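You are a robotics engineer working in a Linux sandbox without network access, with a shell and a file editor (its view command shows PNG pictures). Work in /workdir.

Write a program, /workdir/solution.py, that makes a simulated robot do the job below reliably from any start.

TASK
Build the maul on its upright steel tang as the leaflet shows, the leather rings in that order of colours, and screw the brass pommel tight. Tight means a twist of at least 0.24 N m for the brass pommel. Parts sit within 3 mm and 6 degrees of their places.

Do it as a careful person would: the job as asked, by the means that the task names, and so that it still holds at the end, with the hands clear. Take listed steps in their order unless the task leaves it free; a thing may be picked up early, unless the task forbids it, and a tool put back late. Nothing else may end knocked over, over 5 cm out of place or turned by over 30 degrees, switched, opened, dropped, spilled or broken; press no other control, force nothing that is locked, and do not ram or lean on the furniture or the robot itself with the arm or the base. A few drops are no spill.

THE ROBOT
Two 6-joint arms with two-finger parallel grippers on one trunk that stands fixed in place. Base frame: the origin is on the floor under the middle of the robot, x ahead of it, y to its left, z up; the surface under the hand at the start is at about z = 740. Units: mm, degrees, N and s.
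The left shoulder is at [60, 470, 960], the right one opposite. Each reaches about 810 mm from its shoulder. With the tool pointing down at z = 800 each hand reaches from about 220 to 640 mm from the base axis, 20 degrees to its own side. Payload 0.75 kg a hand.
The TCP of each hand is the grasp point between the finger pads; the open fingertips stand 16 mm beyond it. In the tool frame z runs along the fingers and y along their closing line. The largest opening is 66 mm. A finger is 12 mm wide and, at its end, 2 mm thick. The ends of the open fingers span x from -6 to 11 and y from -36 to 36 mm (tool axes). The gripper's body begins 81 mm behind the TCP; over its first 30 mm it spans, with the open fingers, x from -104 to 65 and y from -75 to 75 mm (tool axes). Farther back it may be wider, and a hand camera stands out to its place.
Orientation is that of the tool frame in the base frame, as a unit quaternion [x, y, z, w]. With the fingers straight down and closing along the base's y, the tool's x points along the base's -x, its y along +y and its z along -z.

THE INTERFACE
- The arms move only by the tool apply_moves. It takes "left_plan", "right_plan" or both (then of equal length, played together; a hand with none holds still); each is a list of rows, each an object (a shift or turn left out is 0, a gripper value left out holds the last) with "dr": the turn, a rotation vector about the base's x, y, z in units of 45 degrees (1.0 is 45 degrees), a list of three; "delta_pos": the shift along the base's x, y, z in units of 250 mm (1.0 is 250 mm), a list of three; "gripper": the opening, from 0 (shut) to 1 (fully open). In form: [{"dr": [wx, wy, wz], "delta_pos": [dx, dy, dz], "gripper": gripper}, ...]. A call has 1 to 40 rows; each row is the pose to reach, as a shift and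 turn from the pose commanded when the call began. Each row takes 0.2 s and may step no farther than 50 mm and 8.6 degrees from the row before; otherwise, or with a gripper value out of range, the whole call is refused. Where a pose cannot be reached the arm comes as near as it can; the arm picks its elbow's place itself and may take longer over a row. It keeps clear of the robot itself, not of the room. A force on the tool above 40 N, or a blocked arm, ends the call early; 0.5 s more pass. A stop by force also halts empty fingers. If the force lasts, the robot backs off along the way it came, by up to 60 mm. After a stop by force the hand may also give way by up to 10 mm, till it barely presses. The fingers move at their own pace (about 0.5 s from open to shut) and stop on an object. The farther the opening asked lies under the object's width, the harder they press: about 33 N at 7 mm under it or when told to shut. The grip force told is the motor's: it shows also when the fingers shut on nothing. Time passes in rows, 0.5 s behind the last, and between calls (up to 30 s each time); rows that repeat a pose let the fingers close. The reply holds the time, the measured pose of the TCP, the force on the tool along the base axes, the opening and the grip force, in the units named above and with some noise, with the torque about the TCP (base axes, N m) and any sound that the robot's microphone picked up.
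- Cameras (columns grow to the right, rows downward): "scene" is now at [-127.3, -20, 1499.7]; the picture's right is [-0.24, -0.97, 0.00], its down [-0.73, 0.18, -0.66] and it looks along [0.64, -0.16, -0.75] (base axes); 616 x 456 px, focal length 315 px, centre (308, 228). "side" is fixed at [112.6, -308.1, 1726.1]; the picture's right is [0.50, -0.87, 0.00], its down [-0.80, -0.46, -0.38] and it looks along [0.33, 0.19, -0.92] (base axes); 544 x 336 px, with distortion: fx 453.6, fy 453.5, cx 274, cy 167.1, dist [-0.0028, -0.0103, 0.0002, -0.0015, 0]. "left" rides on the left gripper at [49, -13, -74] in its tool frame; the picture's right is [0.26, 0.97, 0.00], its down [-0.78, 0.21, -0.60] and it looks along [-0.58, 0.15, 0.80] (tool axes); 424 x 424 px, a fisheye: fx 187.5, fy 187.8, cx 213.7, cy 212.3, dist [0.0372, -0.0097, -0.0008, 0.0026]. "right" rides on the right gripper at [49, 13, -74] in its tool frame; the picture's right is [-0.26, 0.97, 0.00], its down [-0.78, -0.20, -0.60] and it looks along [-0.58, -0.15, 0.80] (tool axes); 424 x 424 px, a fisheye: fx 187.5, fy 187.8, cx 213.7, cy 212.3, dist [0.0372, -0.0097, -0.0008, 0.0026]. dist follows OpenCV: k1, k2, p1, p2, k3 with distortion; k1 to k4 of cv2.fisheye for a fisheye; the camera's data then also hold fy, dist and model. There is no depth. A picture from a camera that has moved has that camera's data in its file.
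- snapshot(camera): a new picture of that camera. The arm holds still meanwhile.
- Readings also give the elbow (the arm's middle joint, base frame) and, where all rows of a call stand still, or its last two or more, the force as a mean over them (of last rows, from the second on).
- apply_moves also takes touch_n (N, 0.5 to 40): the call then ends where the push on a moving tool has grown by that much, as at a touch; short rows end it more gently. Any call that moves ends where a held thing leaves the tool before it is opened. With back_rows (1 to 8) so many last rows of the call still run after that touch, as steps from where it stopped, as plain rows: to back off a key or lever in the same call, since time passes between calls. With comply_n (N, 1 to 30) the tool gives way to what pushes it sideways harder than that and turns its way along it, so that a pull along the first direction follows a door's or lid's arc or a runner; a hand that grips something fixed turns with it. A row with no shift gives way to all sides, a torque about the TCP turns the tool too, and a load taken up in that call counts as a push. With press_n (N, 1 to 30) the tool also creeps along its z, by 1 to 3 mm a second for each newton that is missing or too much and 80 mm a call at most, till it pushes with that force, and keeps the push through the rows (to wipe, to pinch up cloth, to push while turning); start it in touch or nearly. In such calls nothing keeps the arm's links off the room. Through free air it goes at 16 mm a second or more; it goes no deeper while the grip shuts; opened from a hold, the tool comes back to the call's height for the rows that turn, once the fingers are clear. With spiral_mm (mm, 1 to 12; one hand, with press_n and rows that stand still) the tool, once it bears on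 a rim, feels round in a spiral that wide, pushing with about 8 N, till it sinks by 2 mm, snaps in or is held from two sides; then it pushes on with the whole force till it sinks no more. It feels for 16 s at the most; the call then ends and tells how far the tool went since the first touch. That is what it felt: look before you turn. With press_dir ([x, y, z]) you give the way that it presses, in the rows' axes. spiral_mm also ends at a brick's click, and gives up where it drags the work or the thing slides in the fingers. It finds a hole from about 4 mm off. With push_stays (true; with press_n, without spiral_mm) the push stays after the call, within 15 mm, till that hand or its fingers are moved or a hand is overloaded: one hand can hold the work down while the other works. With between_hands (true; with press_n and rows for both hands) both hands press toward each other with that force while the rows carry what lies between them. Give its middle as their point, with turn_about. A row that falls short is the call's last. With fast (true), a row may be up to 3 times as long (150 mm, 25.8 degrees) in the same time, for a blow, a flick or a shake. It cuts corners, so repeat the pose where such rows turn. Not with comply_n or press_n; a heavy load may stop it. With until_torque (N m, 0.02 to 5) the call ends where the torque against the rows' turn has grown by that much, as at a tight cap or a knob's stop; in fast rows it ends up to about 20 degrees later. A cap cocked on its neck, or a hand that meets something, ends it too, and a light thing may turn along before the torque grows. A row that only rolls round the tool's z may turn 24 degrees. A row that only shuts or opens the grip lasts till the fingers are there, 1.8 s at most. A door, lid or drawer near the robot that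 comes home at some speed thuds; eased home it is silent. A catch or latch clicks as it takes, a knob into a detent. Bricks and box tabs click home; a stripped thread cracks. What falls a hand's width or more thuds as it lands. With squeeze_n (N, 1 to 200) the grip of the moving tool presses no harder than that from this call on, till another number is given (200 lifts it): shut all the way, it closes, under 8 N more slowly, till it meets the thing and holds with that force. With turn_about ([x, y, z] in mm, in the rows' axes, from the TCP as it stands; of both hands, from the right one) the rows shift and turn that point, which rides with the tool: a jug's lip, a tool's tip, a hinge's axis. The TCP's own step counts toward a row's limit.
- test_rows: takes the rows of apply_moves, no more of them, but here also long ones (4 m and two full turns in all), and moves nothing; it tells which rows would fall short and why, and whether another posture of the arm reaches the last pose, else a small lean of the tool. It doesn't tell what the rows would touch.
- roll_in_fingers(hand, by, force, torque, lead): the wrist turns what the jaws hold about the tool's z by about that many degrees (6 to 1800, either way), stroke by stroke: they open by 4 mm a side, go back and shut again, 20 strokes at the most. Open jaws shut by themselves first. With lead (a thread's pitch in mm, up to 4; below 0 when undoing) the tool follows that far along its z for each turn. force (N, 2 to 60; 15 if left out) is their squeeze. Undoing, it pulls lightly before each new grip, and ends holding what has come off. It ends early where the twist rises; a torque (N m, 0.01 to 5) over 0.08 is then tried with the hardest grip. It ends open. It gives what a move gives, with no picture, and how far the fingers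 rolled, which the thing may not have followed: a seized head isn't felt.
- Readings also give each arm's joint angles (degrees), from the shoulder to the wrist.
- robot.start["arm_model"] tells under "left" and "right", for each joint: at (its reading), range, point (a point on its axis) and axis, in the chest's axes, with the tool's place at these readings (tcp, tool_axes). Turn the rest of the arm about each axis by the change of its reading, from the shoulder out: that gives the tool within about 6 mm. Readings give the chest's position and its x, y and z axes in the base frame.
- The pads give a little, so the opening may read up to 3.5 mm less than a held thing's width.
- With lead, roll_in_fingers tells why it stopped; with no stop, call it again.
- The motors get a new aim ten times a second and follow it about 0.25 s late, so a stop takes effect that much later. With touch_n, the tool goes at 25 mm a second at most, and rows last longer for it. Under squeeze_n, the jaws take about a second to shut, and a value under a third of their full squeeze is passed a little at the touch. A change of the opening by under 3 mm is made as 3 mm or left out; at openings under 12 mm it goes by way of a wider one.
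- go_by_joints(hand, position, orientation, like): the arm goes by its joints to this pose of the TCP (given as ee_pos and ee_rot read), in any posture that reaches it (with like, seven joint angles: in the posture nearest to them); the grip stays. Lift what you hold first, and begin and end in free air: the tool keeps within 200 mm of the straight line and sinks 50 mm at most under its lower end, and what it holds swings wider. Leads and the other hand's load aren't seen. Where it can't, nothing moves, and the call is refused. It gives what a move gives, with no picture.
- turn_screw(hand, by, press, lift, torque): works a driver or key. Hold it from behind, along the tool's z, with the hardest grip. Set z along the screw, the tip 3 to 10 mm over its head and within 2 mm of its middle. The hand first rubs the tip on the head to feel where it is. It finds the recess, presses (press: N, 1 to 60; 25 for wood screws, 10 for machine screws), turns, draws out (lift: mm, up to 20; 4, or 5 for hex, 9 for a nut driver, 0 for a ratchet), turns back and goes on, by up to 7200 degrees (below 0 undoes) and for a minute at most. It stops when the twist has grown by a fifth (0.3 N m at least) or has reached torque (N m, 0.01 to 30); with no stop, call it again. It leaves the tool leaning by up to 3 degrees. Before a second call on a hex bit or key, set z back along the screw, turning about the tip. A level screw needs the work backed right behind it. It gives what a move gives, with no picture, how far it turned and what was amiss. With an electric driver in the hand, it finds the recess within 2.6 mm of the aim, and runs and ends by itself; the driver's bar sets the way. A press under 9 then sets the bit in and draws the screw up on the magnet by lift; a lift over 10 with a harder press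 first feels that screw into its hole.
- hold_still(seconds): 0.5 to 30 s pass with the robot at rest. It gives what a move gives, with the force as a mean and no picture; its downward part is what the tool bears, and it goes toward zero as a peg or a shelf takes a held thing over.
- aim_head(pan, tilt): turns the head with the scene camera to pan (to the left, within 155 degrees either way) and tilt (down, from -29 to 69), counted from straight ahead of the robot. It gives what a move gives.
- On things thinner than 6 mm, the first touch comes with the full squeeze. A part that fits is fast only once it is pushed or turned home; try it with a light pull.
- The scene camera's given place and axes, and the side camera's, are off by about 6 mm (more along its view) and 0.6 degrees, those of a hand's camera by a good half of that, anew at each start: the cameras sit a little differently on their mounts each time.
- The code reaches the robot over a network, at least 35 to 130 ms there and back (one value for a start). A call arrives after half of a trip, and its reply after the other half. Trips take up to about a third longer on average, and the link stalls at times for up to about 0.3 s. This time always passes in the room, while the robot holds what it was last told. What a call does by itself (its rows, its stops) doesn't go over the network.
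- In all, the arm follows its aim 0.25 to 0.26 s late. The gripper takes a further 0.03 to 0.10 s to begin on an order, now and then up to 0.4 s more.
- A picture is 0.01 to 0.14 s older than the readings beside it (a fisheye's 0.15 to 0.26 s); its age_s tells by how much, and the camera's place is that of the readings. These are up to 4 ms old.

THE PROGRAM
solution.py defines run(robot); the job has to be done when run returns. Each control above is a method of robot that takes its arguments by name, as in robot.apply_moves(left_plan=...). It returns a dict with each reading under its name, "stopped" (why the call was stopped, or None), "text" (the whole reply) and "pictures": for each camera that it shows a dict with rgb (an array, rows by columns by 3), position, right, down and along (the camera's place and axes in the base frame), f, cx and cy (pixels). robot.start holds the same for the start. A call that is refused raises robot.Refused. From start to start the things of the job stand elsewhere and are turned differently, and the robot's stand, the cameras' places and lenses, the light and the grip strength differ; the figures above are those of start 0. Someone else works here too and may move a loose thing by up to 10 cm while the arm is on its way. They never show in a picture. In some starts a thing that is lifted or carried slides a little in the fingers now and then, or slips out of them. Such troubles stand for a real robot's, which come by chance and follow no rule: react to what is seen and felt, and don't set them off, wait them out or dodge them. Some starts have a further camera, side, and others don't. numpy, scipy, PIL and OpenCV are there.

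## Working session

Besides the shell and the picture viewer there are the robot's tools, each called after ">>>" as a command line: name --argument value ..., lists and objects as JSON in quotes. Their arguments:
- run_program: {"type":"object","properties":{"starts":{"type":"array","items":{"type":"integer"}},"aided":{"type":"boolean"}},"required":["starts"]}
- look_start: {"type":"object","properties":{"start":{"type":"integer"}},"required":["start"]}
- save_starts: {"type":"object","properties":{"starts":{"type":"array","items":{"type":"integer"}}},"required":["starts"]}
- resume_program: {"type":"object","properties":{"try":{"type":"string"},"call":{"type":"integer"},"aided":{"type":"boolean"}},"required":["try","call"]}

Start 0 reads:
time: 0.0
left_ee_pos: [285.3, 46.4, 1037.5]
left_ee_rot: [0.002, 1.0, 0.01, -0.006]
left_force: [0.1, 0.0, 0.1]
left_wrist_torque: [0.01, 0.0, 0.04]
left_width: 65.9
left_finger_force: 0.0
left_joint angles: [62.0, 26.4, 0.0, 57.0, 0.1, 98.0, 61.7]
left_elbow: [147.8, 305.2, 1202.2]
right_ee_pos: [399.1, -266.9, 1031.9]
right_ee_rot: [-0.002, 1.0, -0.005, -0.009]
right_force: [0.1, -0.6, 0.3]
right_wrist_torque: [0.01, 0.03, 0.0]
right_width: 65.9
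right_finger_force: 0.1
right_joint angles: [30.9, 7.9, 0.0, 85.5, 0.0, 87.9, 30.7]
right_elbow: [145.9, -419.1, 1249.1]
chest position: [-0.0, 0.2, 960.2]
chest axes: [[1.0, 0.0, 0.0], [0.0, 1.0, 0.0], [0.0, 0.0, 1.0]]
head pan, tilt: [-14.1, 48.6]
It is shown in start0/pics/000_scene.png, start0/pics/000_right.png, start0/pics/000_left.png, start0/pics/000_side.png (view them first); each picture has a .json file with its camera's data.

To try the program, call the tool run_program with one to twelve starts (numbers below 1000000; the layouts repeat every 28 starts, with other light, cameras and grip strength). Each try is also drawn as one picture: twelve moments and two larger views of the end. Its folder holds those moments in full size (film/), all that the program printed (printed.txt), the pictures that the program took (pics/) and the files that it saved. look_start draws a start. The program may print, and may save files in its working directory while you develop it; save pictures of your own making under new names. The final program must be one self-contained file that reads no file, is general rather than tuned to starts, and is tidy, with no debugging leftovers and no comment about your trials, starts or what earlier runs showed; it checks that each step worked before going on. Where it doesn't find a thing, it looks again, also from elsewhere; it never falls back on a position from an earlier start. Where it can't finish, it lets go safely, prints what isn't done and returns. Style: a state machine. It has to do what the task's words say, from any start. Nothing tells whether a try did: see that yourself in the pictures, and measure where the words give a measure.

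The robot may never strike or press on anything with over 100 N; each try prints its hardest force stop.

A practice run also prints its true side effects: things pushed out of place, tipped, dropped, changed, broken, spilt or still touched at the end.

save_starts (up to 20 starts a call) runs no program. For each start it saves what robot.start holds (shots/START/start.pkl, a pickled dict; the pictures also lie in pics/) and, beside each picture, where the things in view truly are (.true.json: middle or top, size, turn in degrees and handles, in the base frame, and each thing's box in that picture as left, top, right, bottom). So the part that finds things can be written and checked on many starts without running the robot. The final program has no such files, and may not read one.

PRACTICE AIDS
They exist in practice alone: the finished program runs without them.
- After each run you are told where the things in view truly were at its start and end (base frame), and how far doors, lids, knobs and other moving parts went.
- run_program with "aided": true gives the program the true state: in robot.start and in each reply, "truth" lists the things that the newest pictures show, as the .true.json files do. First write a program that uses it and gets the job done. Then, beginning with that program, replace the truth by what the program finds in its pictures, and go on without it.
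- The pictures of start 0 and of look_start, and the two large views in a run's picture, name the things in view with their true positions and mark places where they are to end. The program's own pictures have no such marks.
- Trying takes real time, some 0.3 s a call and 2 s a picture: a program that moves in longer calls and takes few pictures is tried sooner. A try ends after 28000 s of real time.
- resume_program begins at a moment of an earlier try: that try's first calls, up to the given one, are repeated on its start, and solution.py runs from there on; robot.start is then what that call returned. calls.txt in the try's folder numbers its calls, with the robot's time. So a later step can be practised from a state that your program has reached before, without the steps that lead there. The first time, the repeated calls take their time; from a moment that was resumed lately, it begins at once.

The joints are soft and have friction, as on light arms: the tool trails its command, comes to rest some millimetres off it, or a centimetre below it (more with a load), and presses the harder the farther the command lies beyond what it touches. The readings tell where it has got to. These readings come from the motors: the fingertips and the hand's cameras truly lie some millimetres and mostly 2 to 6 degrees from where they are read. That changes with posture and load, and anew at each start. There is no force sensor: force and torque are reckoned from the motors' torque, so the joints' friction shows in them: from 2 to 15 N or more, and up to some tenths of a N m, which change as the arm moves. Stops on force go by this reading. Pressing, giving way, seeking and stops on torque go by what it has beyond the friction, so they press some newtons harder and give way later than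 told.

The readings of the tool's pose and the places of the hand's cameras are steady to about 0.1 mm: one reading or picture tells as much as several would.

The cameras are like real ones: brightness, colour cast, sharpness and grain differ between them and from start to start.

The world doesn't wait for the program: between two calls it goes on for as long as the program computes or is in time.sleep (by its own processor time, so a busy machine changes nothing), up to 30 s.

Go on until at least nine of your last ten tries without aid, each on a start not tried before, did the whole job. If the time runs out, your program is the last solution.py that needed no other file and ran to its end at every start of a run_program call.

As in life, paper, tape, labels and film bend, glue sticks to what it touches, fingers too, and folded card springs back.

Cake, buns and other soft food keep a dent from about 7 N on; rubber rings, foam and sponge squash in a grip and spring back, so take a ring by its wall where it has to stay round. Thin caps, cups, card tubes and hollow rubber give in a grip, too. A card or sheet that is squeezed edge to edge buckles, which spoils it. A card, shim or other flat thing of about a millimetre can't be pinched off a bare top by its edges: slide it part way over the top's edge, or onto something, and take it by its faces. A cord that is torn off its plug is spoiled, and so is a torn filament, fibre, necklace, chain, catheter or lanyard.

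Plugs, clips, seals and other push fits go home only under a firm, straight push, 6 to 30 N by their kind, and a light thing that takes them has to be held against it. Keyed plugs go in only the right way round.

```bash
cd /workdir; ls -laR . | head -50; cat start0/pics/*.json; nproc; free -g; python3 -c "import cv2, scipy, numpy; print(cv2.__version__, scipy.__version__, numpy.__version__)"
```

```text
.:
total 16
drwxr-xr-x  4 agent agent 4096 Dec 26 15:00 .
drwxr-xr-x 22 root  root  4096 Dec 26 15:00 ..
drwxr-xr-x  2 agent agent 4096 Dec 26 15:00 pics
drwxr-xr-x  3 agent agent 4096 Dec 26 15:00 start0

./pics:
total 8
drwxr-xr-x 2 agent agent 4096 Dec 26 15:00 .
drwxr-xr-x 4 agent agent 4096 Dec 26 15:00 ..

./start0:
total 12
drwxr-xr-x 3 agent agent 4096 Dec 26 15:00 .
drwxr-xr-x 4 agent agent 4096 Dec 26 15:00 ..
drwxr-xr-x 2 agent agent 4096 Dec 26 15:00 pics

./start0/pics:
total 1172
drwxr-xr-x 2 agent agent   4096 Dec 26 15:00 .
drwxr-xr-x 3 agent agent   4096 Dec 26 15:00 ..
-rw-r--r-- 1 agent agent    271 Jan  1  1970 000_left.json
-rw-r--r-- 1 agent agent 232211 Jan  1  1970 000_left.png
-rw-r--r-- 1 agent agent    275 Jan  1  1970 000_right.json
-rw-r--r-- 1 agent agent 246212 Jan  1  1970 000_right.png
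-rw-r--r-- 1 agent agent    198 Jan  1  1970 000_scene.json
-rw-r--r-- 1 agent agent 398790 Jan  1  1970 000_scene.png
-rw-r--r-- 1 agent agent    277 Jan  1  1970 000_side.json
-rw-r--r-- 1 agent agent 287518 Jan  1  1970 000_side.png
{"position": [236.6, 32.1, 1111.5], "right": [-0.2534, 0.9671, 0.0234], "down": [0.7831, 0.1909, 0.5919], "along": [0.568, 0.1682, -0.8056], "f": 187.5, "cx": 213.7, "cy": 212.3, "fy": 187.8, "dist": [0.0372, -0.0097, -0.0008, 0.0026], "model": "fisheye", "age_s": 0.231}{"position": [351.4, -253.0, 1106.2], "right": [0.2517, 0.9678, -0.0138], "down": [0.787, -0.1964, 0.5849], "along": [0.5633, -0.1581, -0.8111], "f": 187.5, "cx": 213.7, "cy": 212.3, "fy": 187.8, "dist": [0.0372, -0.0097, -0.0008, 0.0026], "model": "fisheye", "age_s": 0.196}{"position": [-127.3, -20.0, 1499.7], "right": [-0.2434, -0.9699, 0.0], "down": [-0.7272, 0.1825, -0.6617], "along": [0.6418, -0.1611, -0.7497], "f": 314.7, "cx": 308.0, "cy": 228.0, "age_s": 0.035}{"position": [112.6, -308.1, 1726.1], "right": [0.4979, -0.8672, 0.0], "down": [-0.8019, -0.4604, -0.3808], "along": [0.3302, 0.1896, -0.9247], "f": 453.6, "cx": 274.0, "cy": 167.1, "fy": 453.5, "dist": [-0.0028, -0.0103, 0.0002, -0.0015, 0], "model": "radial", "age_s": 0.028}2
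               total        used        free      shared  buff/cache   available
Mem:               3           0           3           0           0           3
Swap:              0           0           0
4.12.0 1.16.1 2.3.5
```

View /workdir/start0/pics/000_scene.png

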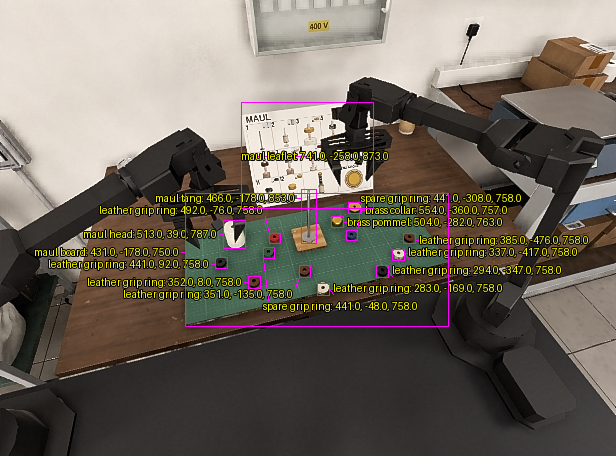

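View /workdir/start0/pics/000_right.png

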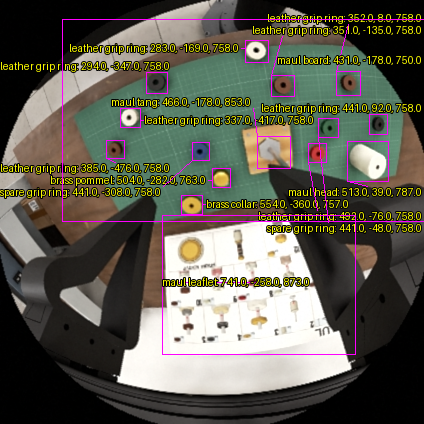

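View /workdir/start0/pics/000_left.png

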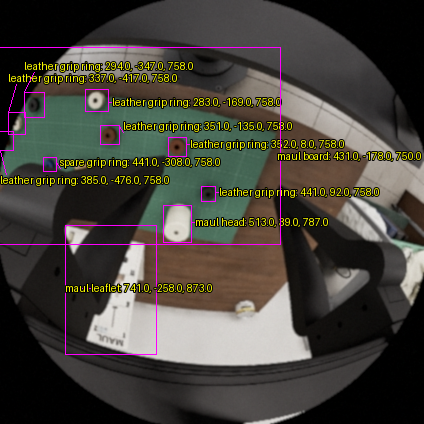

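View /workdir/start0/pics/000_side.png

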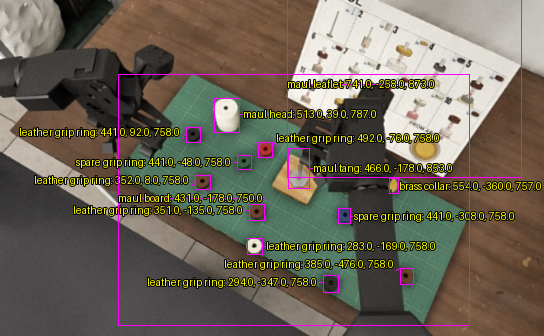

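>>> save_starts --starts '[0,1,2,3,4,5,6,7,8,9,10,11,12,13,14,15,16,17,18,19]'

```text
shots/0: start.pkl, pics/000_scene.true.json, pics/000_right.true.json, pics/000_left.true.json, pics/000_side.true.json
shots/1: start.pkl, pics/000_scene.true.json, pics/000_right.true.json, pics/000_left.true.json, pics/000_side.true.json
shots/2: start.pkl, pics/000_scene.true.json, pics/000_right.true.json, pics/000_left.true.json, pics/000_side.true.json
shots/3: start.pkl, pics/000_scene.true.json, pics/000_right.true.json, pics/000_left.true.json, pics/000_side.true.json
shots/4: start.pkl, pics/000_scene.true.json, pics/000_right.true.json, pics/000_left.true.json, pics/000_side.true.json
shots/5: start.pkl, pics/000_scene.true.json, pics/000_right.true.json, pics/000_left.true.json, pics/000_side.true.json
shots/6: start.pkl, pics/000_scene.true.json, pics/000_right.true.json, pics/000_left.true.json, pics/000_side.true.json
shots/7: start.pkl, pics/000_scene.true.json, pics/000_right.true.json, pics/000_left.true.json, pics/000_side.true.json
shots/8: start.pkl, pics/000_scene.true.json, pics/000_right.true.json, pics/000_left.true.json, pics/000_side.true.json
shots/9: start.pkl, pics/000_scene.true.json, pics/000_right.true.json, pics/000_left.true.json, pics/000_side.true.json
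shots/10: start.pkl, pics/000_scene.true.json, pics/000_right.true.json, pics/000_left.true.json, pics/000_side.true.json
shots/11: start.pkl, pics/000_scene.true.json, pics/000_right.true.json, pics/000_left.true.json, pics/000_side.true.json
shots/12: start.pkl, pics/000_scene.true.json, pics/000_right.true.json, pics/000_left.true.json, pics/000_side.true.json
shots/13: start.pkl, pics/000_scene.true.json, pics/000_right.true.json, pics/000_left.true.json, pics/000_side.true.json
shots/14: start.pkl, pics/000_scene.true.json, pics/000_right.true.json, pics/000_left.true.json, pics/000_side.true.json
shots/15: start.pkl, pics/000_scene.true.json, pics/000_right.true.json, pics/000_left.true.json, pics/000_side.true.json
shots/16: start.pkl, pics/000_scene.true.json, pics/000_right.true.json, pics/000_left.true.json, pics/000_side.true.json
shots/17: start.pkl, pics/000_scene.true.json, pics/000_right.true.json, pics/000_left.true.json, pics/000_side.true.json
shots/18: start.pkl, pics/000_scene.true.json, pics/000_right.true.json, pics/000_left.true.json, pics/000_side.true.json
shots/19: start.pkl, pics/000_scene.true.json, pics/000_right.true.json, pics/000_left.true.json, pics/000_side.true.json
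```

>>> save_starts --starts '[20,21,22,23,24,25,26,27]'

```text
shots/20: start.pkl, pics/000_scene.true.json, pics/000_right.true.json, pics/000_left.true.json, pics/000_side.true.json
shots/21: start.pkl, pics/000_scene.true.json, pics/000_right.true.json, pics/000_left.true.json, pics/000_side.true.json
shots/22: start.pkl, pics/000_scene.true.json, pics/000_right.true.json, pics/000_left.true.json, pics/000_side.true.json
shots/23: start.pkl, pics/000_scene.true.json, pics/000_right.true.json, pics/000_left.true.json, pics/000_side.true.json
shots/24: start.pkl, pics/000_scene.true.json, pics/000_right.true.json, pics/000_left.true.json, pics/000_side.true.json
shots/25: start.pkl, pics/000_scene.true.json, pics/000_right.true.json, pics/000_left.true.json, pics/000_side.true.json
shots/26: start.pkl, pics/000_scene.true.json, pics/000_right.true.json, pics/000_left.true.json, pics/000_side.true.json
shots/27: start.pkl, pics/000_scene.true.json, pics/000_right.true.json, pics/000_left.true.json, pics/000_side.true.json
```

```bash
cd /workdir; ls shots/0 shots/0/pics; cat shots/0/pics/000_scene.true.json; python3 -c "
import pickle
s=pickle.load(open('shots/0/start.pkl','rb'))
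for k,v in s.items():
    if k=='pictures':
        for c,p in v.items(): print(c,{a:(b if a!='rgb' else b.shape) for a,b in p.items()})
    else: print(k,repr(v))
"
```

```text
shots/0:
pics
start.pkl

shots/0/pics:
000_left.json
000_left.png
000_left.true.json
000_right.json
000_right.png
000_right.true.json
000_scene.json
000_scene.png
000_scene.true.json
000_side.json
000_side.png
000_side.true.json
{"time_s": 0.0, "things": [{"name": "maul head", "centre": [513.0, 39.0, 787.0], "size": [54.0, 54.0, 70.0], "yaw": -141.0, "tilt": 0, "foot_top_z": [752.0, 822.0], "box": [223, 220, 245, 248]}, {"name": "brass collar", "centre": [554.0, -360.0, 757.0], "size": [44.0, 44.0, 10.0], "yaw": 39.0, "tilt": 0, "foot_top_z": [752.0, 762.0], "box": [348, 202, 361, 213]}, {"name": "leather grip ring", "centre": [441.0, 92.0, 758.0], "size": [32.0, 32.0, 12.0], "yaw": -90.0, "tilt": 0, "foot_top_z": [752.0, 764.0], "box": [215, 257, 227, 268]}, {"name": "leather grip ring", "centre": [385.0, -476.0, 758.0], "size": [32.0, 32.0, 12.0], "yaw": -62.0, "tilt": 0, "foot_top_z": [752.0, 764.0], "box": [403, 233, 415, 243]}, {"name": "leather grip ring", "centre": [351.0, -135.0, 758.0], "size": [32.0, 32.0, 12.0], "yaw": 56.0, "tilt": 0, "foot_top_z": [752.0, 764.0], "box": [299, 265, 310, 277]}, {"name": "leather grip ring", "centre": [337.0, -417.0, 758.0], "size": [32.0, 32.0, 12.0], "yaw": -85.0, "tilt": 0, "foot_top_z": [752.0, 764.0], "box": [392, 249, 404, 260]}, {"name": "leather grip ring", "centre": [492.0, -76.0, 758.0], "size": [32.0, 32.0, 12.0], "yaw": -158.0, "tilt": 0, "foot_top_z": [752.0, 764.0], "box": [269, 233, 280, 243]}, {"name": "leather grip ring", "centre": [283.0, -169.0, 758.0], "size": [32.0, 32.0, 12.0], "yaw": -8.0, "tilt": 0, "foot_top_z": [752.0, 764.0],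 "box": [317, 283, 329, 295]}, {"name": "leather grip ring", "centre": [352.0, 8.0, 758.0], "size": [32.0, 32.0, 12.0], "yaw": 79.0, "tilt": 0, "foot_top_z": [752.0, 764.0], "box": [248, 276, 260, 288]}, {"name": "leather grip ring", "centre": [294.0, -347.0, 758.0], "size": [32.0, 32.0, 12.0], "yaw": 32.0, "tilt": 0, "foot_top_z": [752.0, 764.0], "box": [376, 265, 388, 277]}, {"name": "brass pommel", "centre": [504.0, -282.0, 763.0], "size": [35.0, 35.0, 22.0], "yaw": -66.0, "tilt": 0, "foot_top_z": [752.0, 774.0], "box": [331, 216, 343, 227]}, {"name": "maul tang", "centre": [466.0, -178.0, 853.0], "size": [42.0, 48.0, 201.0], "yaw": -90.0, "tilt": 0, "foot_top_z": [752.0, 953.0], "box": [301, 189, 316, 243]}, {"name": "spare grip ring", "centre": [441.0, -308.0, 758.0], "size": [32.0, 32.0, 12.0], "yaw": -90.0, "tilt": 0, "foot_top_z": [752.0, 764.0], "box": [346, 230, 357, 240]}, {"name": "maul board", "centre": [431.0, -178.0, 750.0], "size": [740.0, 310.0, 21.0], "yaw": -90.0, "tilt": 0, "foot_top_z": [740.0, 761.0], "box": [185, 193, 448, 326]}, {"name": "spare grip ring", "centre": [441.0, -48.0, 758.0], "size": [32.0, 32.0, 12.0], "yaw": -90.0, "tilt": 0, "foot_top_z": [752.0, 764.0], "box": [263, 247, 274, 258]}, {"name": "maul leaflet", "centre": [741.0, -258.0, 873.0], "size": [420.0, 193.0, 265.0], "yaw": -91.0, "tilt": 0, "foot_top_z": [740.0, 1005.0], "box": [241, 102, 373, 208]}]}stopped None
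text 'time: 0.0\nleft_ee_pos: [285.3, 46.4, 1037.5]\nleft_ee_rot: [0.002, 1.0, 0.01, -0.006]\nleft_force: [0.1, 0.0, 0.1]\nleft_wrist_torque: [0.01, 0.0, 0.04]\nleft_width: 65.9\nleft_finger_force: 0.0\nleft_joint angles: [62.0, 26.4, 0.0, 57.0, 0.1, 98.0, 61.7]\nleft_elbow: [147.8, 305.2, 1202.2]\nright_ee_pos: [399.1, -266.9, 1031.9]\nright_ee_rot: [-0.002, 1.0, -0.005, -0.009]\nright_force: [0.1, -0.6, 0.3]\nright_wrist_torque: [0.01, 0.03, 0.0]\nright_width: 65.9\nright_finger_force: 0.1\nright_joint angles: [30.9, 7.9, 0.0, 85.5, 0.0, 87.9, 30.7]\nright_elbow: [145.9, -419.1, 1249.1]\nchest position: [-0.0, 0.2, 960.2]\nchest axes: [[1.0, 0.0, 0.0], [0.0, 1.0, 0.0], [0.0, 0.0, 1.0]]\nhead pan, tilt: [-14.1, 48.6]'
time 0.0
left_ee_pos [285.3, 46.4, 1037.5]
left_ee_rot [0.002, 1.0, 0.01, -0.006]
left_force [0.1, 0.0, 0.1]
left_wrist_torque [0.01, 0.0, 0.04]
left_width 65.9
left_finger_force 0.0
left_joint angles [62.0, 26.4, 0.0, 57.0, 0.1, 98.0, 61.7]
left_elbow [147.8, 305.2, 1202.2]
right_ee_pos [399.1, -266.9, 1031.9]
right_ee_rot [-0.002, 1.0, -0.005, -0.009]
right_force [0.1, -0.6, 0.3]
right_wrist_torque [0.01, 0.03, 0.0]
right_width 65.9
right_finger_force 0.1
right_joint angles [30.9, 7.9, 0.0, 85.5, 0.0, 87.9, 30.7]
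right_elbow [145.9, -419.1, 1249.1]
chest position [-0.0, 0.2, 960.2]
chest axes [[1.0, 0.0, 0.0], [0.0, 1.0, 0.0], [0.0, 0.0, 1.0]]
head pan, tilt [-14.1, 48.6]
scene {'position': array([-127.3,  -20. , 1499.7]), 'right': array([-0.2434, -0.9699,  0.    ]), 'down': array([-0.7272,  0.1825, -0.6617]), 'along': array([ 0.6418, -0.1611, -0.7497]), 'f': 314.7, 'cx': 308.0, 'cy': 228.0, 'age_s': 0.035, 'rgb': (456, 616, 3)}
right {'position': array([ 351.4, -253. , 1106.2]), 'right': array([ 0.2517,  0.9678, -0.0138]), 'down': array([ 0.787 , -0.1964,  0.5849]), 'along': array([ 0.5633, -0.1581, -0.8111]), 'f': 187.5, 'cx': 213.7, 'cy': 212.3, 'fy': 187.8, 'dist': array([ 0.0372, -0.0097, -0.0008,  0.0026]), 'model': 'fisheye', 'age_s': 0.196, 'rgb': (424, 424, 3)}
left {'position': array([ 236.6,   32.1, 1111.5]), 'right': array([-0.2534,  0.9671,  0.0234]), 'down': array([0.7831, 0.1909, 0.5919]), 'along': array([ 0.568 ,  0.1682, -0.8056]), 'f': 187.5, 'cx': 213.7, 'cy': 212.3, 'fy': 187.8, 'dist': array([ 0.0372, -0.0097, -0.0008,  0.0026]), 'model': 'fisheye', 'age_s': 0.231, 'rgb': (424, 424, 3)}
side {'position': array([ 112.6, -308.1, 1726.1]), 'right': array([ 0.4979, -0.8672,  0.    ]), 'down': array([-0.8019, -0.4604, -0.3808]), 'along': array([ 0.3302,  0.1896, -0.9247]), 'f': 453.6, 'cx': 274.0, 'cy': 167.1, 'fy': 453.5, 'dist': array([-0.0028, -0.0103,  0.0002, -0.0015,  0.    ]), 'model': 'radial', 'age_s': 0.028, 'rgb': (336, 544, 3)}
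arm_model {'left': {'at': [61.95, 26.37, 0.0, 56.97, 0.09, 98.0, 61.74], 'range': [[-175.0, 175.0], [-104.0, 70.0], [0.0, 0.0], [2.0, 178.0], [-175.0, 175.0], [-105.0, 126.0], [-175.0, 175.0]], 'point': [[60.0, 470.0, -48.0], [60.0, 470.0, 0.0], [60.0, 470.0, 0.0], [147.7, 305.3, 242.3], [241.1, 130.0, 265.6], [287.8, 42.3, 277.2], [286.5, 44.4, 172.4]], 'axis': [[0.0, 0.0, -1.0], [0.8826, 0.4702, 0.0], [0.0, 0.0, 0.0], [0.8826, 0.4702, 0.0], [-0.467, 0.8766, -0.116], [0.8827, 0.47, -0.0016], [0.0124, -0.0199, 0.9997]], 'slides': [False, False, False, False, False, False, False], 'tcp': [285.4, 46.3, 77.5], 'tool_axes': [[-0.9999, 0.0031, 0.0116], [0.0033, 0.9998, 0.0198], [-0.0116, 0.0199, -0.9997]]}, 'right': {'at': [30.92, 7.86, 0.0, 85.5, 0.01, 87.9, 30.66], 'range': [[-175.0, 175.0], [-104.0, 70.0], [0.0, 0.0], [2.0, 178.0], [-175.0, 175.0], [-105.0, 126.0], [-175.0, 175.0]], 'point': [[60.0, -470.0, -48.0], [60.0, -470.0, 0.0], [60.0, -470.0, 0.0], [145.8, -418.6, 289.0], [317.1, -316.0, 277.3], [402.7, -264.7, 271.5], [400.7, -265.9, 166.8]], 'axis': [[0.0, 0.0, 1.0], [-0.5139, 0.8579, 0.0], [0.0, 0.0, 0.0], [-0.5139, 0.8579, 0.0], [0.8564, 0.513, -0.0586], [-0.5139, 0.8579, 0.0001], [-0.0189, -0.0112, -0.9998]], 'slides': [False, False, False, False, False, False, False], 'tcp': [399.0, -266.9, 71.8], 'tool_axes': [[-0.9998, -0.0037, 0.0182], [-0.0039, 0.9999, -0.0111], [-0.0181, -0.0112, -0.9998]]}}
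```

View /workdir/shots/0/pics/000_scene.png

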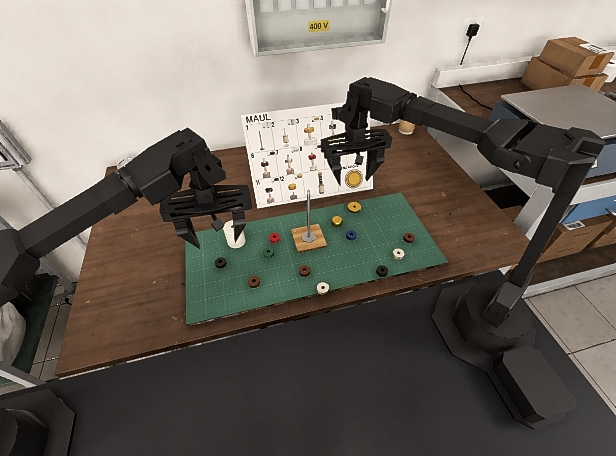

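```bash
cd /workdir; cat > /tmp/m.py <<'E'
import json,glob,pickle,numpy as np
for s in range(28):
    th={}
    allt=[]
    for f in glob.glob(f'shots/{s}/pics/*.true.json'):
        for t in json.load(open(f))['things']:
            k=(t['name'],tuple(t['centre']))
            th[k]=t
    st=pickle.load(open(f'shots/{s}/start.pkl','rb'))
    print(s, list(st['pictures']), 'L',st['left_ee_pos'],'R',st['right_ee_pos'],st['head pan, tilt'], st['chest position'], st['arm_model']['left']['point'][0])
    n={}
    for (nm,c),t in th.items():
        n[nm]=n.get(nm,0)+1
        if 'ring' not in nm: print('    ',nm,c,t['size'],t['yaw'],t['foot_top_z'])
    print('    ',n, set(tuple(t['size']) for (nm,c),t in th.items() if 'ring' in nm))
E
python3 /tmp/m.py | head -120
```

```text
0 ['scene', 'right', 'left', 'side'] L [285.3, 46.4, 1037.5] R [399.1, -266.9, 1031.9] [-14.1, 48.6] [-0.0, 0.2, 960.2] [60.0, 470.0, -48.0]
     maul head (513.0, 39.0, 787.0) [54.0, 54.0, 70.0] -141.0 [752.0, 822.0]
     brass collar (554.0, -360.0, 757.0) [44.0, 44.0, 10.0] 39.0 [752.0, 762.0]
     brass pommel (504.0, -282.0, 763.0) [35.0, 35.0, 22.0] -66.0 [752.0, 774.0]
     maul tang (466.0, -178.0, 853.0) [42.0, 48.0, 201.0] -90.0 [752.0, 953.0]
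     maul board (431.0, -178.0, 750.0) [740.0, 310.0, 21.0] -90.0 [740.0, 761.0]
     maul leaflet (741.0, -258.0, 873.0) [420.0, 193.0, 265.0] -91.0 [740.0, 1005.0]
     {'maul head': 1, 'brass collar': 1, 'leather grip ring': 8, 'brass pommel': 1, 'maul tang': 1, 'spare grip ring': 2, 'maul board': 1, 'maul leaflet': 1} {(32.0, 32.0, 12.0)}
1 ['scene', 'right', 'left', 'side'] L [287.0, 31.8, 1066.5] R [329.5, -352.2, 1128.0] [-32.6, 58.0] [0.1, -0.0, 960.0] [60.0, 470.0, -48.1]
     maul head (612.0, -78.0, 787.0) [54.0, 54.0, 70.0] -153.0 [752.0, 822.0]
     brass collar (556.0, -417.0, 757.0) [44.0, 44.0, 10.0] 149.0 [752.0, 762.0]
     brass pommel (603.0, -302.0, 763.0) [35.0, 35.0, 22.0] 174.0 [752.0, 774.0]
     maul tang (516.0, -228.0, 853.0) [42.0, 48.0, 201.0] -90.0 [752.0, 953.0]
     maul board (481.0, -228.0, 750.0) [740.0, 310.0, 21.0] -90.0 [740.0, 761.0]
     {'maul head': 1, 'brass collar': 1, 'leather grip ring': 8, 'brass pommel': 1, 'spare grip ring': 2, 'maul tang': 1, 'maul board': 1} {(32.0, 32.0, 12.0)}
2 ['scene', 'right', 'left', 'side'] L [337.9, 102.9, 1032.4] R [321.8, -719.0, 992.1] [-5.4, 54.6] [-0.1, -0.1, 960.2] [60.0, 470.0, -48.1]
     maul head (678.0, 181.0, 787.0) [54.0, 54.0, 70.0] -68.0 [752.0, 822.0]
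     brass collar (663.0, -135.0, 757.0) [44.0, 44.0, 10.0] 95.0 [752.0, 762.0]
     brass pommel (665.0, -245.0, 763.0) [35.0, 35.0, 22.0] -1.0 [752.0, 774.0]
     maul tang (566.0, -78.0, 853.0) [42.0, 48.0, 201.0] -90.0 [752.0, 953.0]
     maul board (531.0, -78.0, 750.0) [740.0, 310.0, 21.0] -90.0 [740.0, 761.0]
     {'maul head': 1, 'brass collar': 1, 'leather grip ring': 8, 'brass pommel': 1, 'spare grip ring': 1, 'maul tang': 1, 'maul board': 1} {(32.0, 32.0, 12.0)}
3 ['scene', 'right', 'left', 'side'] L [414.3, 239.7, 1003.1] R [339.1, -97.2, 1026.6] [-16.4, 49.5] [0.0, 0.0, 960.1] [60.0, 470.0, -48.0]
     maul head (636.0, 138.0, 787.0) [54.0, 54.0, 70.0] -7.0 [752.0, 822.0]
     brass collar (652.0, -425.0, 757.0) [44.0, 44.0, 10.0] -139.0 [752.0, 762.0]
     brass pommel (642.0, -247.0, 763.0) [35.0, 35.0, 22.0] -64.0 [752.0, 774.0]
     maul tang (566.0, -78.0, 853.0) [42.0, 48.0, 201.0] -90.0 [752.0, 953.0]
     maul board (531.0, -78.0, 750.0) [740.0, 310.0, 21.0] -90.0 [740.0, 761.0]
     {'maul head': 1, 'brass collar': 1, 'leather grip ring': 8, 'brass pommel': 1, 'maul tang': 1, 'spare grip ring': 2, 'maul board': 1} {(32.0, 32.0, 12.0)}
4 ['scene', 'right', 'left', 'side'] L [350.2, 45.8, 1001.2] R [363.3, -316.2, 1123.9] [-23.2, 58.5] [-0.1, 0.0, 960.1] [60.0, 470.0, -48.1]
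     maul head (557.0, -127.0, 787.0) [54.0, 54.0, 70.0] 79.0 [752.0, 822.0]
     brass collar (603.0, -557.0, 757.0) [44.0, 44.0, 10.0] -145.0 [752.0, 762.0]
     brass pommel (550.0, -324.0, 763.0) [35.0, 35.0, 22.0] -26.0 [752.0, 774.0]
     maul tang (516.0, -228.0, 853.0) [42.0, 48.0, 201.0] -90.0 [752.0, 953.0]
     maul board (481.0, -228.0, 750.0) [740.0, 310.0, 21.0] -90.0 [740.0, 761.0]
     {'maul head': 1, 'brass collar': 1, 'leather grip ring': 8, 'brass pommel': 1, 'spare grip ring': 2, 'maul tang': 1, 'maul board': 1} {(32.0, 32.0, 12.0)}
5 ['scene', 'right', 'left', 'side'] L [329.7, 128.1, 1003.2] R [331.4, -121.0, 1002.4] [-1.8, 41.1] [-0.0, 0.1, 959.9] [60.0, 470.0, -48.0]
     maul head (690.0, 170.0, 787.0) [54.0, 54.0, 70.0] -70.0 [752.0, 822.0]
     brass collar (698.0, -328.0, 757.0) [44.0, 44.0, 10.0] 131.0 [752.0, 762.0]
     brass pommel (659.0, -138.0, 763.0) [35.0, 35.0, 22.0] -162.0 [752.0, 774.0]
     maul tang (616.0, -28.0, 853.0) [42.0, 48.0, 201.0] -90.0 [752.0, 953.0]
     maul board (581.0, -28.0, 750.0) [740.0, 310.0, 21.0] -90.0 [740.0, 761.0]
     {'maul head': 1, 'brass collar': 1, 'leather grip ring': 8, 'brass pommel': 1, 'spare grip ring': 2, 'maul tang': 1, 'maul board': 1} {(32.0, 32.0, 12.0)}
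6 ['scene', 'right', 'left', 'side'] L [260.5, 128.0, 1091.0] R [314.0, -162.0, 1031.0] [-17.4, 51.7] [-0.1, -0.0, 960.0] [60.0, 470.0, -48.0]
     maul head (619.0, 125.0, 787.0) [54.0, 54.0, 70.0] 104.0 [752.0, 822.0]
     brass collar (645.0, -295.0, 757.0) [44.0, 44.0, 10.0] -159.0 [752.0, 762.0]
     brass pommel (600.0, -179.0, 763.0) [35.0, 35.0, 22.0] -66.0 [752.0, 774.0]
     maul tang (566.0, -78.0, 853.0) [42.0, 48.0, 201.0] -90.0 [752.0, 953.0]
     maul board (531.0, -78.0, 750.0) [740.0, 310.0, 21.0] -90.0 [740.0, 761.0]
     {'maul head': 1, 'brass collar': 1, 'leather grip ring': 8, 'brass pommel': 1, 'maul tang': 1, 'spare grip ring': 2, 'maul board': 1} {(32.0, 32.0, 12.0)}
7 ['scene', 'right', 'left', 'side'] L [319.5, 152.2, 1037.6] R [333.5, -113.0, 1002.4] [-8.8, 48.8] [-0.3, 0.0, 960.2] [60.0, 470.0, -48.0]
     maul head (655.0, 104.0, 787.0) [54.0, 54.0, 70.0] 17.0 [752.0, 822.0]
     brass collar (685.0, -146.0, 757.0) [44.0, 44.0, 10.0] -134.0 [752.0, 762.0]
     brass pommel (689.0, -343.0, 763.0) [35.0, 35.0, 22.0] 51.0 [752.0, 774.0]
     maul tang (616.0, -28.0, 853.0) [42.0, 48.0, 201.0] -90.0 [752.0, 953.0]
     maul board (581.0, -28.0, 750.0) [740.0, 310.0, 21.0] -90.0 [740.0, 761.0]
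     {'maul head': 1, 'brass collar': 1, 'leather grip ring': 8, 'brass pommel': 1, 'spare grip ring': 2, 'maul tang': 1, 'maul board': 1} {(32.0, 32.0, 12.0)}
8 ['scene', 'right', 'left', 'side'] L [325.6, 138.2, 1002.6] R [370.8, -191.5, 1003.5] [12.7, 52.5] [-0.1, -0.1, 959.9] [60.0, 470.0, -48.0]
     maul head (644.0, 154.0, 787.0) [54.0, 54.0, 70.0] 34.0 [752.0, 822.0]
     brass collar (662.0, -201.0, 757.0) [44.0, 44.0, 10.0] -36.0 [752.0, 762.0]
     brass pommel (607.0, -276.0, 763.0) [35.0, 35.0, 22.0] 151.0 [752.0, 774.0]
     maul tang (566.0, 22.0, 853.0) [42.0, 48.0, 201.0] -90.0 [752.0, 953.0]
     maul board (531.0, 22.0, 750.0) [740.0, 310.0, 21.0] -90.0 [740.0, 761.0]
     {'maul head': 1, 'brass collar': 1, 'leather grip ring': 8, 'brass pommel': 1, 'spare grip ring': 2, 'maul tang': 1, 'maul board': 1} {(32.0, 32.0, 12.0)}
9 ['scene', 'right', 'left', 'side'] L [280.9, 69.9, 1076.1] R [311.5, -167.9, 1072.3] [-16.0, 41.2] [0.0, -0.0, 960.0] [60.0, 470.0, -48.1]
     maul head (648.0, -121.0, 787.0) [54.0, 54.0, 70.0] -131.0 [752.0, 822.0]
     brass collar (650.0, 38.0, 757.0) [44.0, 44.0, 10.0] 1.0 [752.0, 762.0]
     brass pommel (624.0, -341.0, 763.0) [35.0, 35.0, 22.0] -7.0 [752.0, 774.0]
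     maul tang (566.0, -28.0, 853.0) [42.0, 48.0, 201.0] -90.0 [752.0, 953.0]
     maul board (531.0, -28.0, 750.0) [740.0, 310.0, 21.0] -90.0 [740.0, 761.0]
     {'maul head': 1, 'brass collar': 1, 'leather grip ring': 8, 'brass pommel': 1, 'spare grip ring': 2, 'maul tang': 1, 'maul board': 1} {(32.0, 32.0, 12.0)}
10 ['scene', 'right', 'left', 'side'] L [308.6, 173.3, 1061.5] R [327.4, -131.1, 1039.9] [-5.1, 56.9] [-0.1, -0.1, 959.9] [60.0, 470.0, -48.0]
     maul head (612.0, 184.0, 787.0) [54.0, 54.0, 70.0] -5.0 [752.0, 822.0]
     brass collar (657.0, -129.0, 757.0) [44.0, 44.0, 10.0] -54.0 [752.0, 762.0]
     brass pommel (676.0, -351.0, 763.0) [35.0, 35.0, 22.0] -117.0 [752.0, 774.0]
     maul tang (566.0, -28.0, 853.0) [42.0, 48.0, 201.0] -90.0 [752.0, 953.0]
     maul board (531.0, -28.0, 750.0) [740.0, 310.0, 21.0] -90.0 [740.0, 761.0]
     {'maul head': 1, 'brass collar': 1, 'leather grip ring': 8, 'brass pommel': 1, 'maul tang': 1, 'spare grip ring': 2, 'maul board': 1} {(32.0, 32.0, 12.0)}
11 ['scene', 'right', 'left', 'side'] L [287.1, 34.4, 1044.7] R [342.0, -240.3, 1051.5] [-10.8, 48.9] [-0.1, 0.1, 960.1] [60.0, 470.0, -48.1]
     maul head (609.0, -172.0, 787.0) [54.0, 54.0, 70.0] 73.0 [752.0, 822.0]
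     brass collar (577.0, -551.0, 757.0) [44.0, 44.0, 10.0] -166.0 [752.0, 762.0]
     brass pommel (626.0, -303.0, 763.0) [35.0, 35.0, 22.0] 23.0 [752.0, 774.0]
     maul tang (516.0, -228.0, 853.0) [42.0, 48.0, 201.0] -90.0 [752.0, 953.0]
     maul board (481.0, -228.0, 750.0) [740.0, 310.0, 21.0] -90.0 [740.0, 761.0]
     {'maul head': 1, 'brass collar': 1, 'leather grip ring': 8, 'brass pommel': 1, 'maul tang': 1, 'maul board': 1, 'spare grip ring': 2} {(32.0, 32.0, 12.0)}
12 ['scene', 'right', 'left', 'side'] L [326.6, 136.0, 1038.0] R [264.9, -116.3, 1083.7] [-11.1, 49.5] [0.0, -0.2, 960.0] [60.0, 470.0, -48.0]
     maul head (605.0, 104.0, 787.0) [54.0, 54.0, 70.0] -163.0 [752.0, 822.0]
     brass collar (670.0, -215.0, 757.0) [44.0, 44.0, 10.0] -146.0 [752.0, 762.0]
     brass pommel (594.0, -390.0, 763.0) [35.0, 35.0, 22.0] 15.0 [752.0, 774.0]
     maul tang (566.0, -78.0, 853.0) [42.0, 48.0, 201.0] -90.0 [752.0, 953.0]
     maul board (531.0, -78.0, 750.0) [740.0, 310.0, 21.0] -90.0 [740.0, 761.0]
     {'maul head': 1, 'brass collar': 1, 'leather grip ring': 8, 'brass pommel': 1, 'spare grip ring': 2, 'maul tang': 1, 'maul board': 1} {(32.0, 32.0, 12.0)}
13 ['scene', 'right', 'left', 'side'] L [279.4, 74.9, 1058.9] R [318.9, -151.4, 1041.9] [-3.7, 47.3] [0.0, 0.1, 960.1] [60.0, 470.0, -48.0]
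     maul head (575.0, 14.0, 787.0) [54.0, 54.0, 70.0] -98.0 [752.0, 822.0]
     brass collar (548.0, -470.0, 757.0) [44.0, 44.0, 10.0] 76.0 [752.0, 762.0]
     brass pommel (600.0, -181.0, 763.0) [35.0, 35.0, 22.0] -81.0 [752.0, 774.0]
     maul tang (516.0, -128.0, 853.0) [42.0, 48.0, 201.0] -90.0 [752.0, 953.0]
     maul board (481.0, -128.0, 750.0) [740.0, 310.0, 21.0] -90.0 [740.0, 761.0]
     {'maul head': 1, 'brass collar': 1, 'leather grip ring': 8, 'brass pommel': 1, 'maul tang': 1, 'maul board': 1, 'spare grip ring': 2} {(32.0, 32.0, 12.0)}
14 ['scene', 'right', 'left', 'side'] L [348.1, 58.1, 1001.2] R [335.4, -249.6, 1070.2] [-2.8, 61.8] [0.0, -0.1, 959.9] [60.0, 470.0, -48.0]
     maul head (548.0, 2.0, 787.0) [54.0, 54.0, 70.0] -55.0 [752.0, 822.0]
     brass collar (509.0, -372.0, 757.0) [44.0, 44.0, 10.0] 12.0 [752.0, 762.0]
     brass pommel (554.0, -192.0, 763.0) [35.0, 35.0, 22.0] -143.0 [752.0, 774.0]
     maul tang (466.0, -128.0, 853.0) [42.0, 48.0, 201.0] -90.0 [752.0, 953.0]
     maul board (431.0, -128.0, 750.0) [740.0, 310.0, 21.0] -90.0 [740.0, 761.0]
     maul leaflet (703.0, -122.0, 873.0) [420.0, 193.0, 265.0] -91.0 [740.0, 1005.0]
     {'maul head': 1, 'brass collar': 1, 'leather grip ring': 8, 'brass pommel': 1, 'spare grip ring': 2, 'maul tang': 1, 'maul board': 1, 'maul leaflet': 1} {(32.0, 32.0, 12.0)}
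15 ['scene', 'right', 'left', 'side'] L [280.1, 73.0, 1052.2] R [310.2, -731.8, 1020.7] [0.2, 42.4] [0.0, -0.1, 960.1] [60.0, 470.0, -48.0]
     maul head (614.0, 126.0, 787.0) [54.0, 54.0, 70.0] 46.0 [752.0, 822.0]
     brass collar (638.0, -146.0, 757.0) [44.0, 44.0, 10.0] 117.0 [752.0, 762.0]
     brass pommel (660.0, -236.0, 763.0) [35.0, 35.0, 22.0] 177.0 [752.0, 774.0]
     maul tang (566.0, -78.0, 853.0) [42.0, 48.0, 201.0] -90.0 [752.0, 953.0]
     maul board (531.0, -78.0, 750.0) [740.0, 310.0, 21.0] -90.0 [740.0, 761.0]
     {'maul head': 1, 'brass collar': 1, 'leather grip ring': 8, 'brass pommel': 1, 'spare grip ring': 1, 'maul tang': 1, 'maul board': 1} {(32.0, 32.0, 12.0)}
16 ['scene', 'right', 'left', 'side'] L [302.5, 183.9, 1117.0] R [275.7, -83.7, 1063.6] [3.9, 40.5] [0.0, -0.0, 960.1] [60.0, 470.0, -48.0]
     maul head (661.0, 167.0, 787.0) [54.0, 54.0, 70.0] 121.0 [752.0, 822.0]
     brass collar (642.0, -163.0, 757.0) [44.0, 44.0, 10.0] 163.0 [752.0, 762.0]
     brass pommel (676.0, -239.0, 763.0) [35.0, 35.0, 22.0] -126.0 [752.0, 774.0]
     maul tang (566.0, 22.0, 853.0) [42.0, 48.0, 201.0] -90.0 [752.0, 953.0]
     maul board (531.0, 22.0, 750.0) [740.0, 310.0, 21.0] -90.0 [740.0, 761.0]Exception ignored on flushing sys.stdout:
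BrokenPipeError: [Errno 32] Broken pipe
```

```bash
cd /workdir; mkdir -p v; python3 -c "
from PIL import Image
for k in range(0,12,6):
    W=Image.new('RGB',(616*3,456*2))
    for i in range(6):
        im=Image.open(f'shots/{k+i+1}/pics/000_scene.png'); print(im.size)
        W.paste(im,((i%3)*616,(i//3)*456))
    W.save(f'v/m{k}.png')
"
```

```text
(616, 456)
(616, 456)
(616, 456)
(616, 456)
(616, 456)
(616, 456)
(616, 456)
(616, 456)
(616, 456)
(616, 456)
(616, 456)
(616, 456)
```

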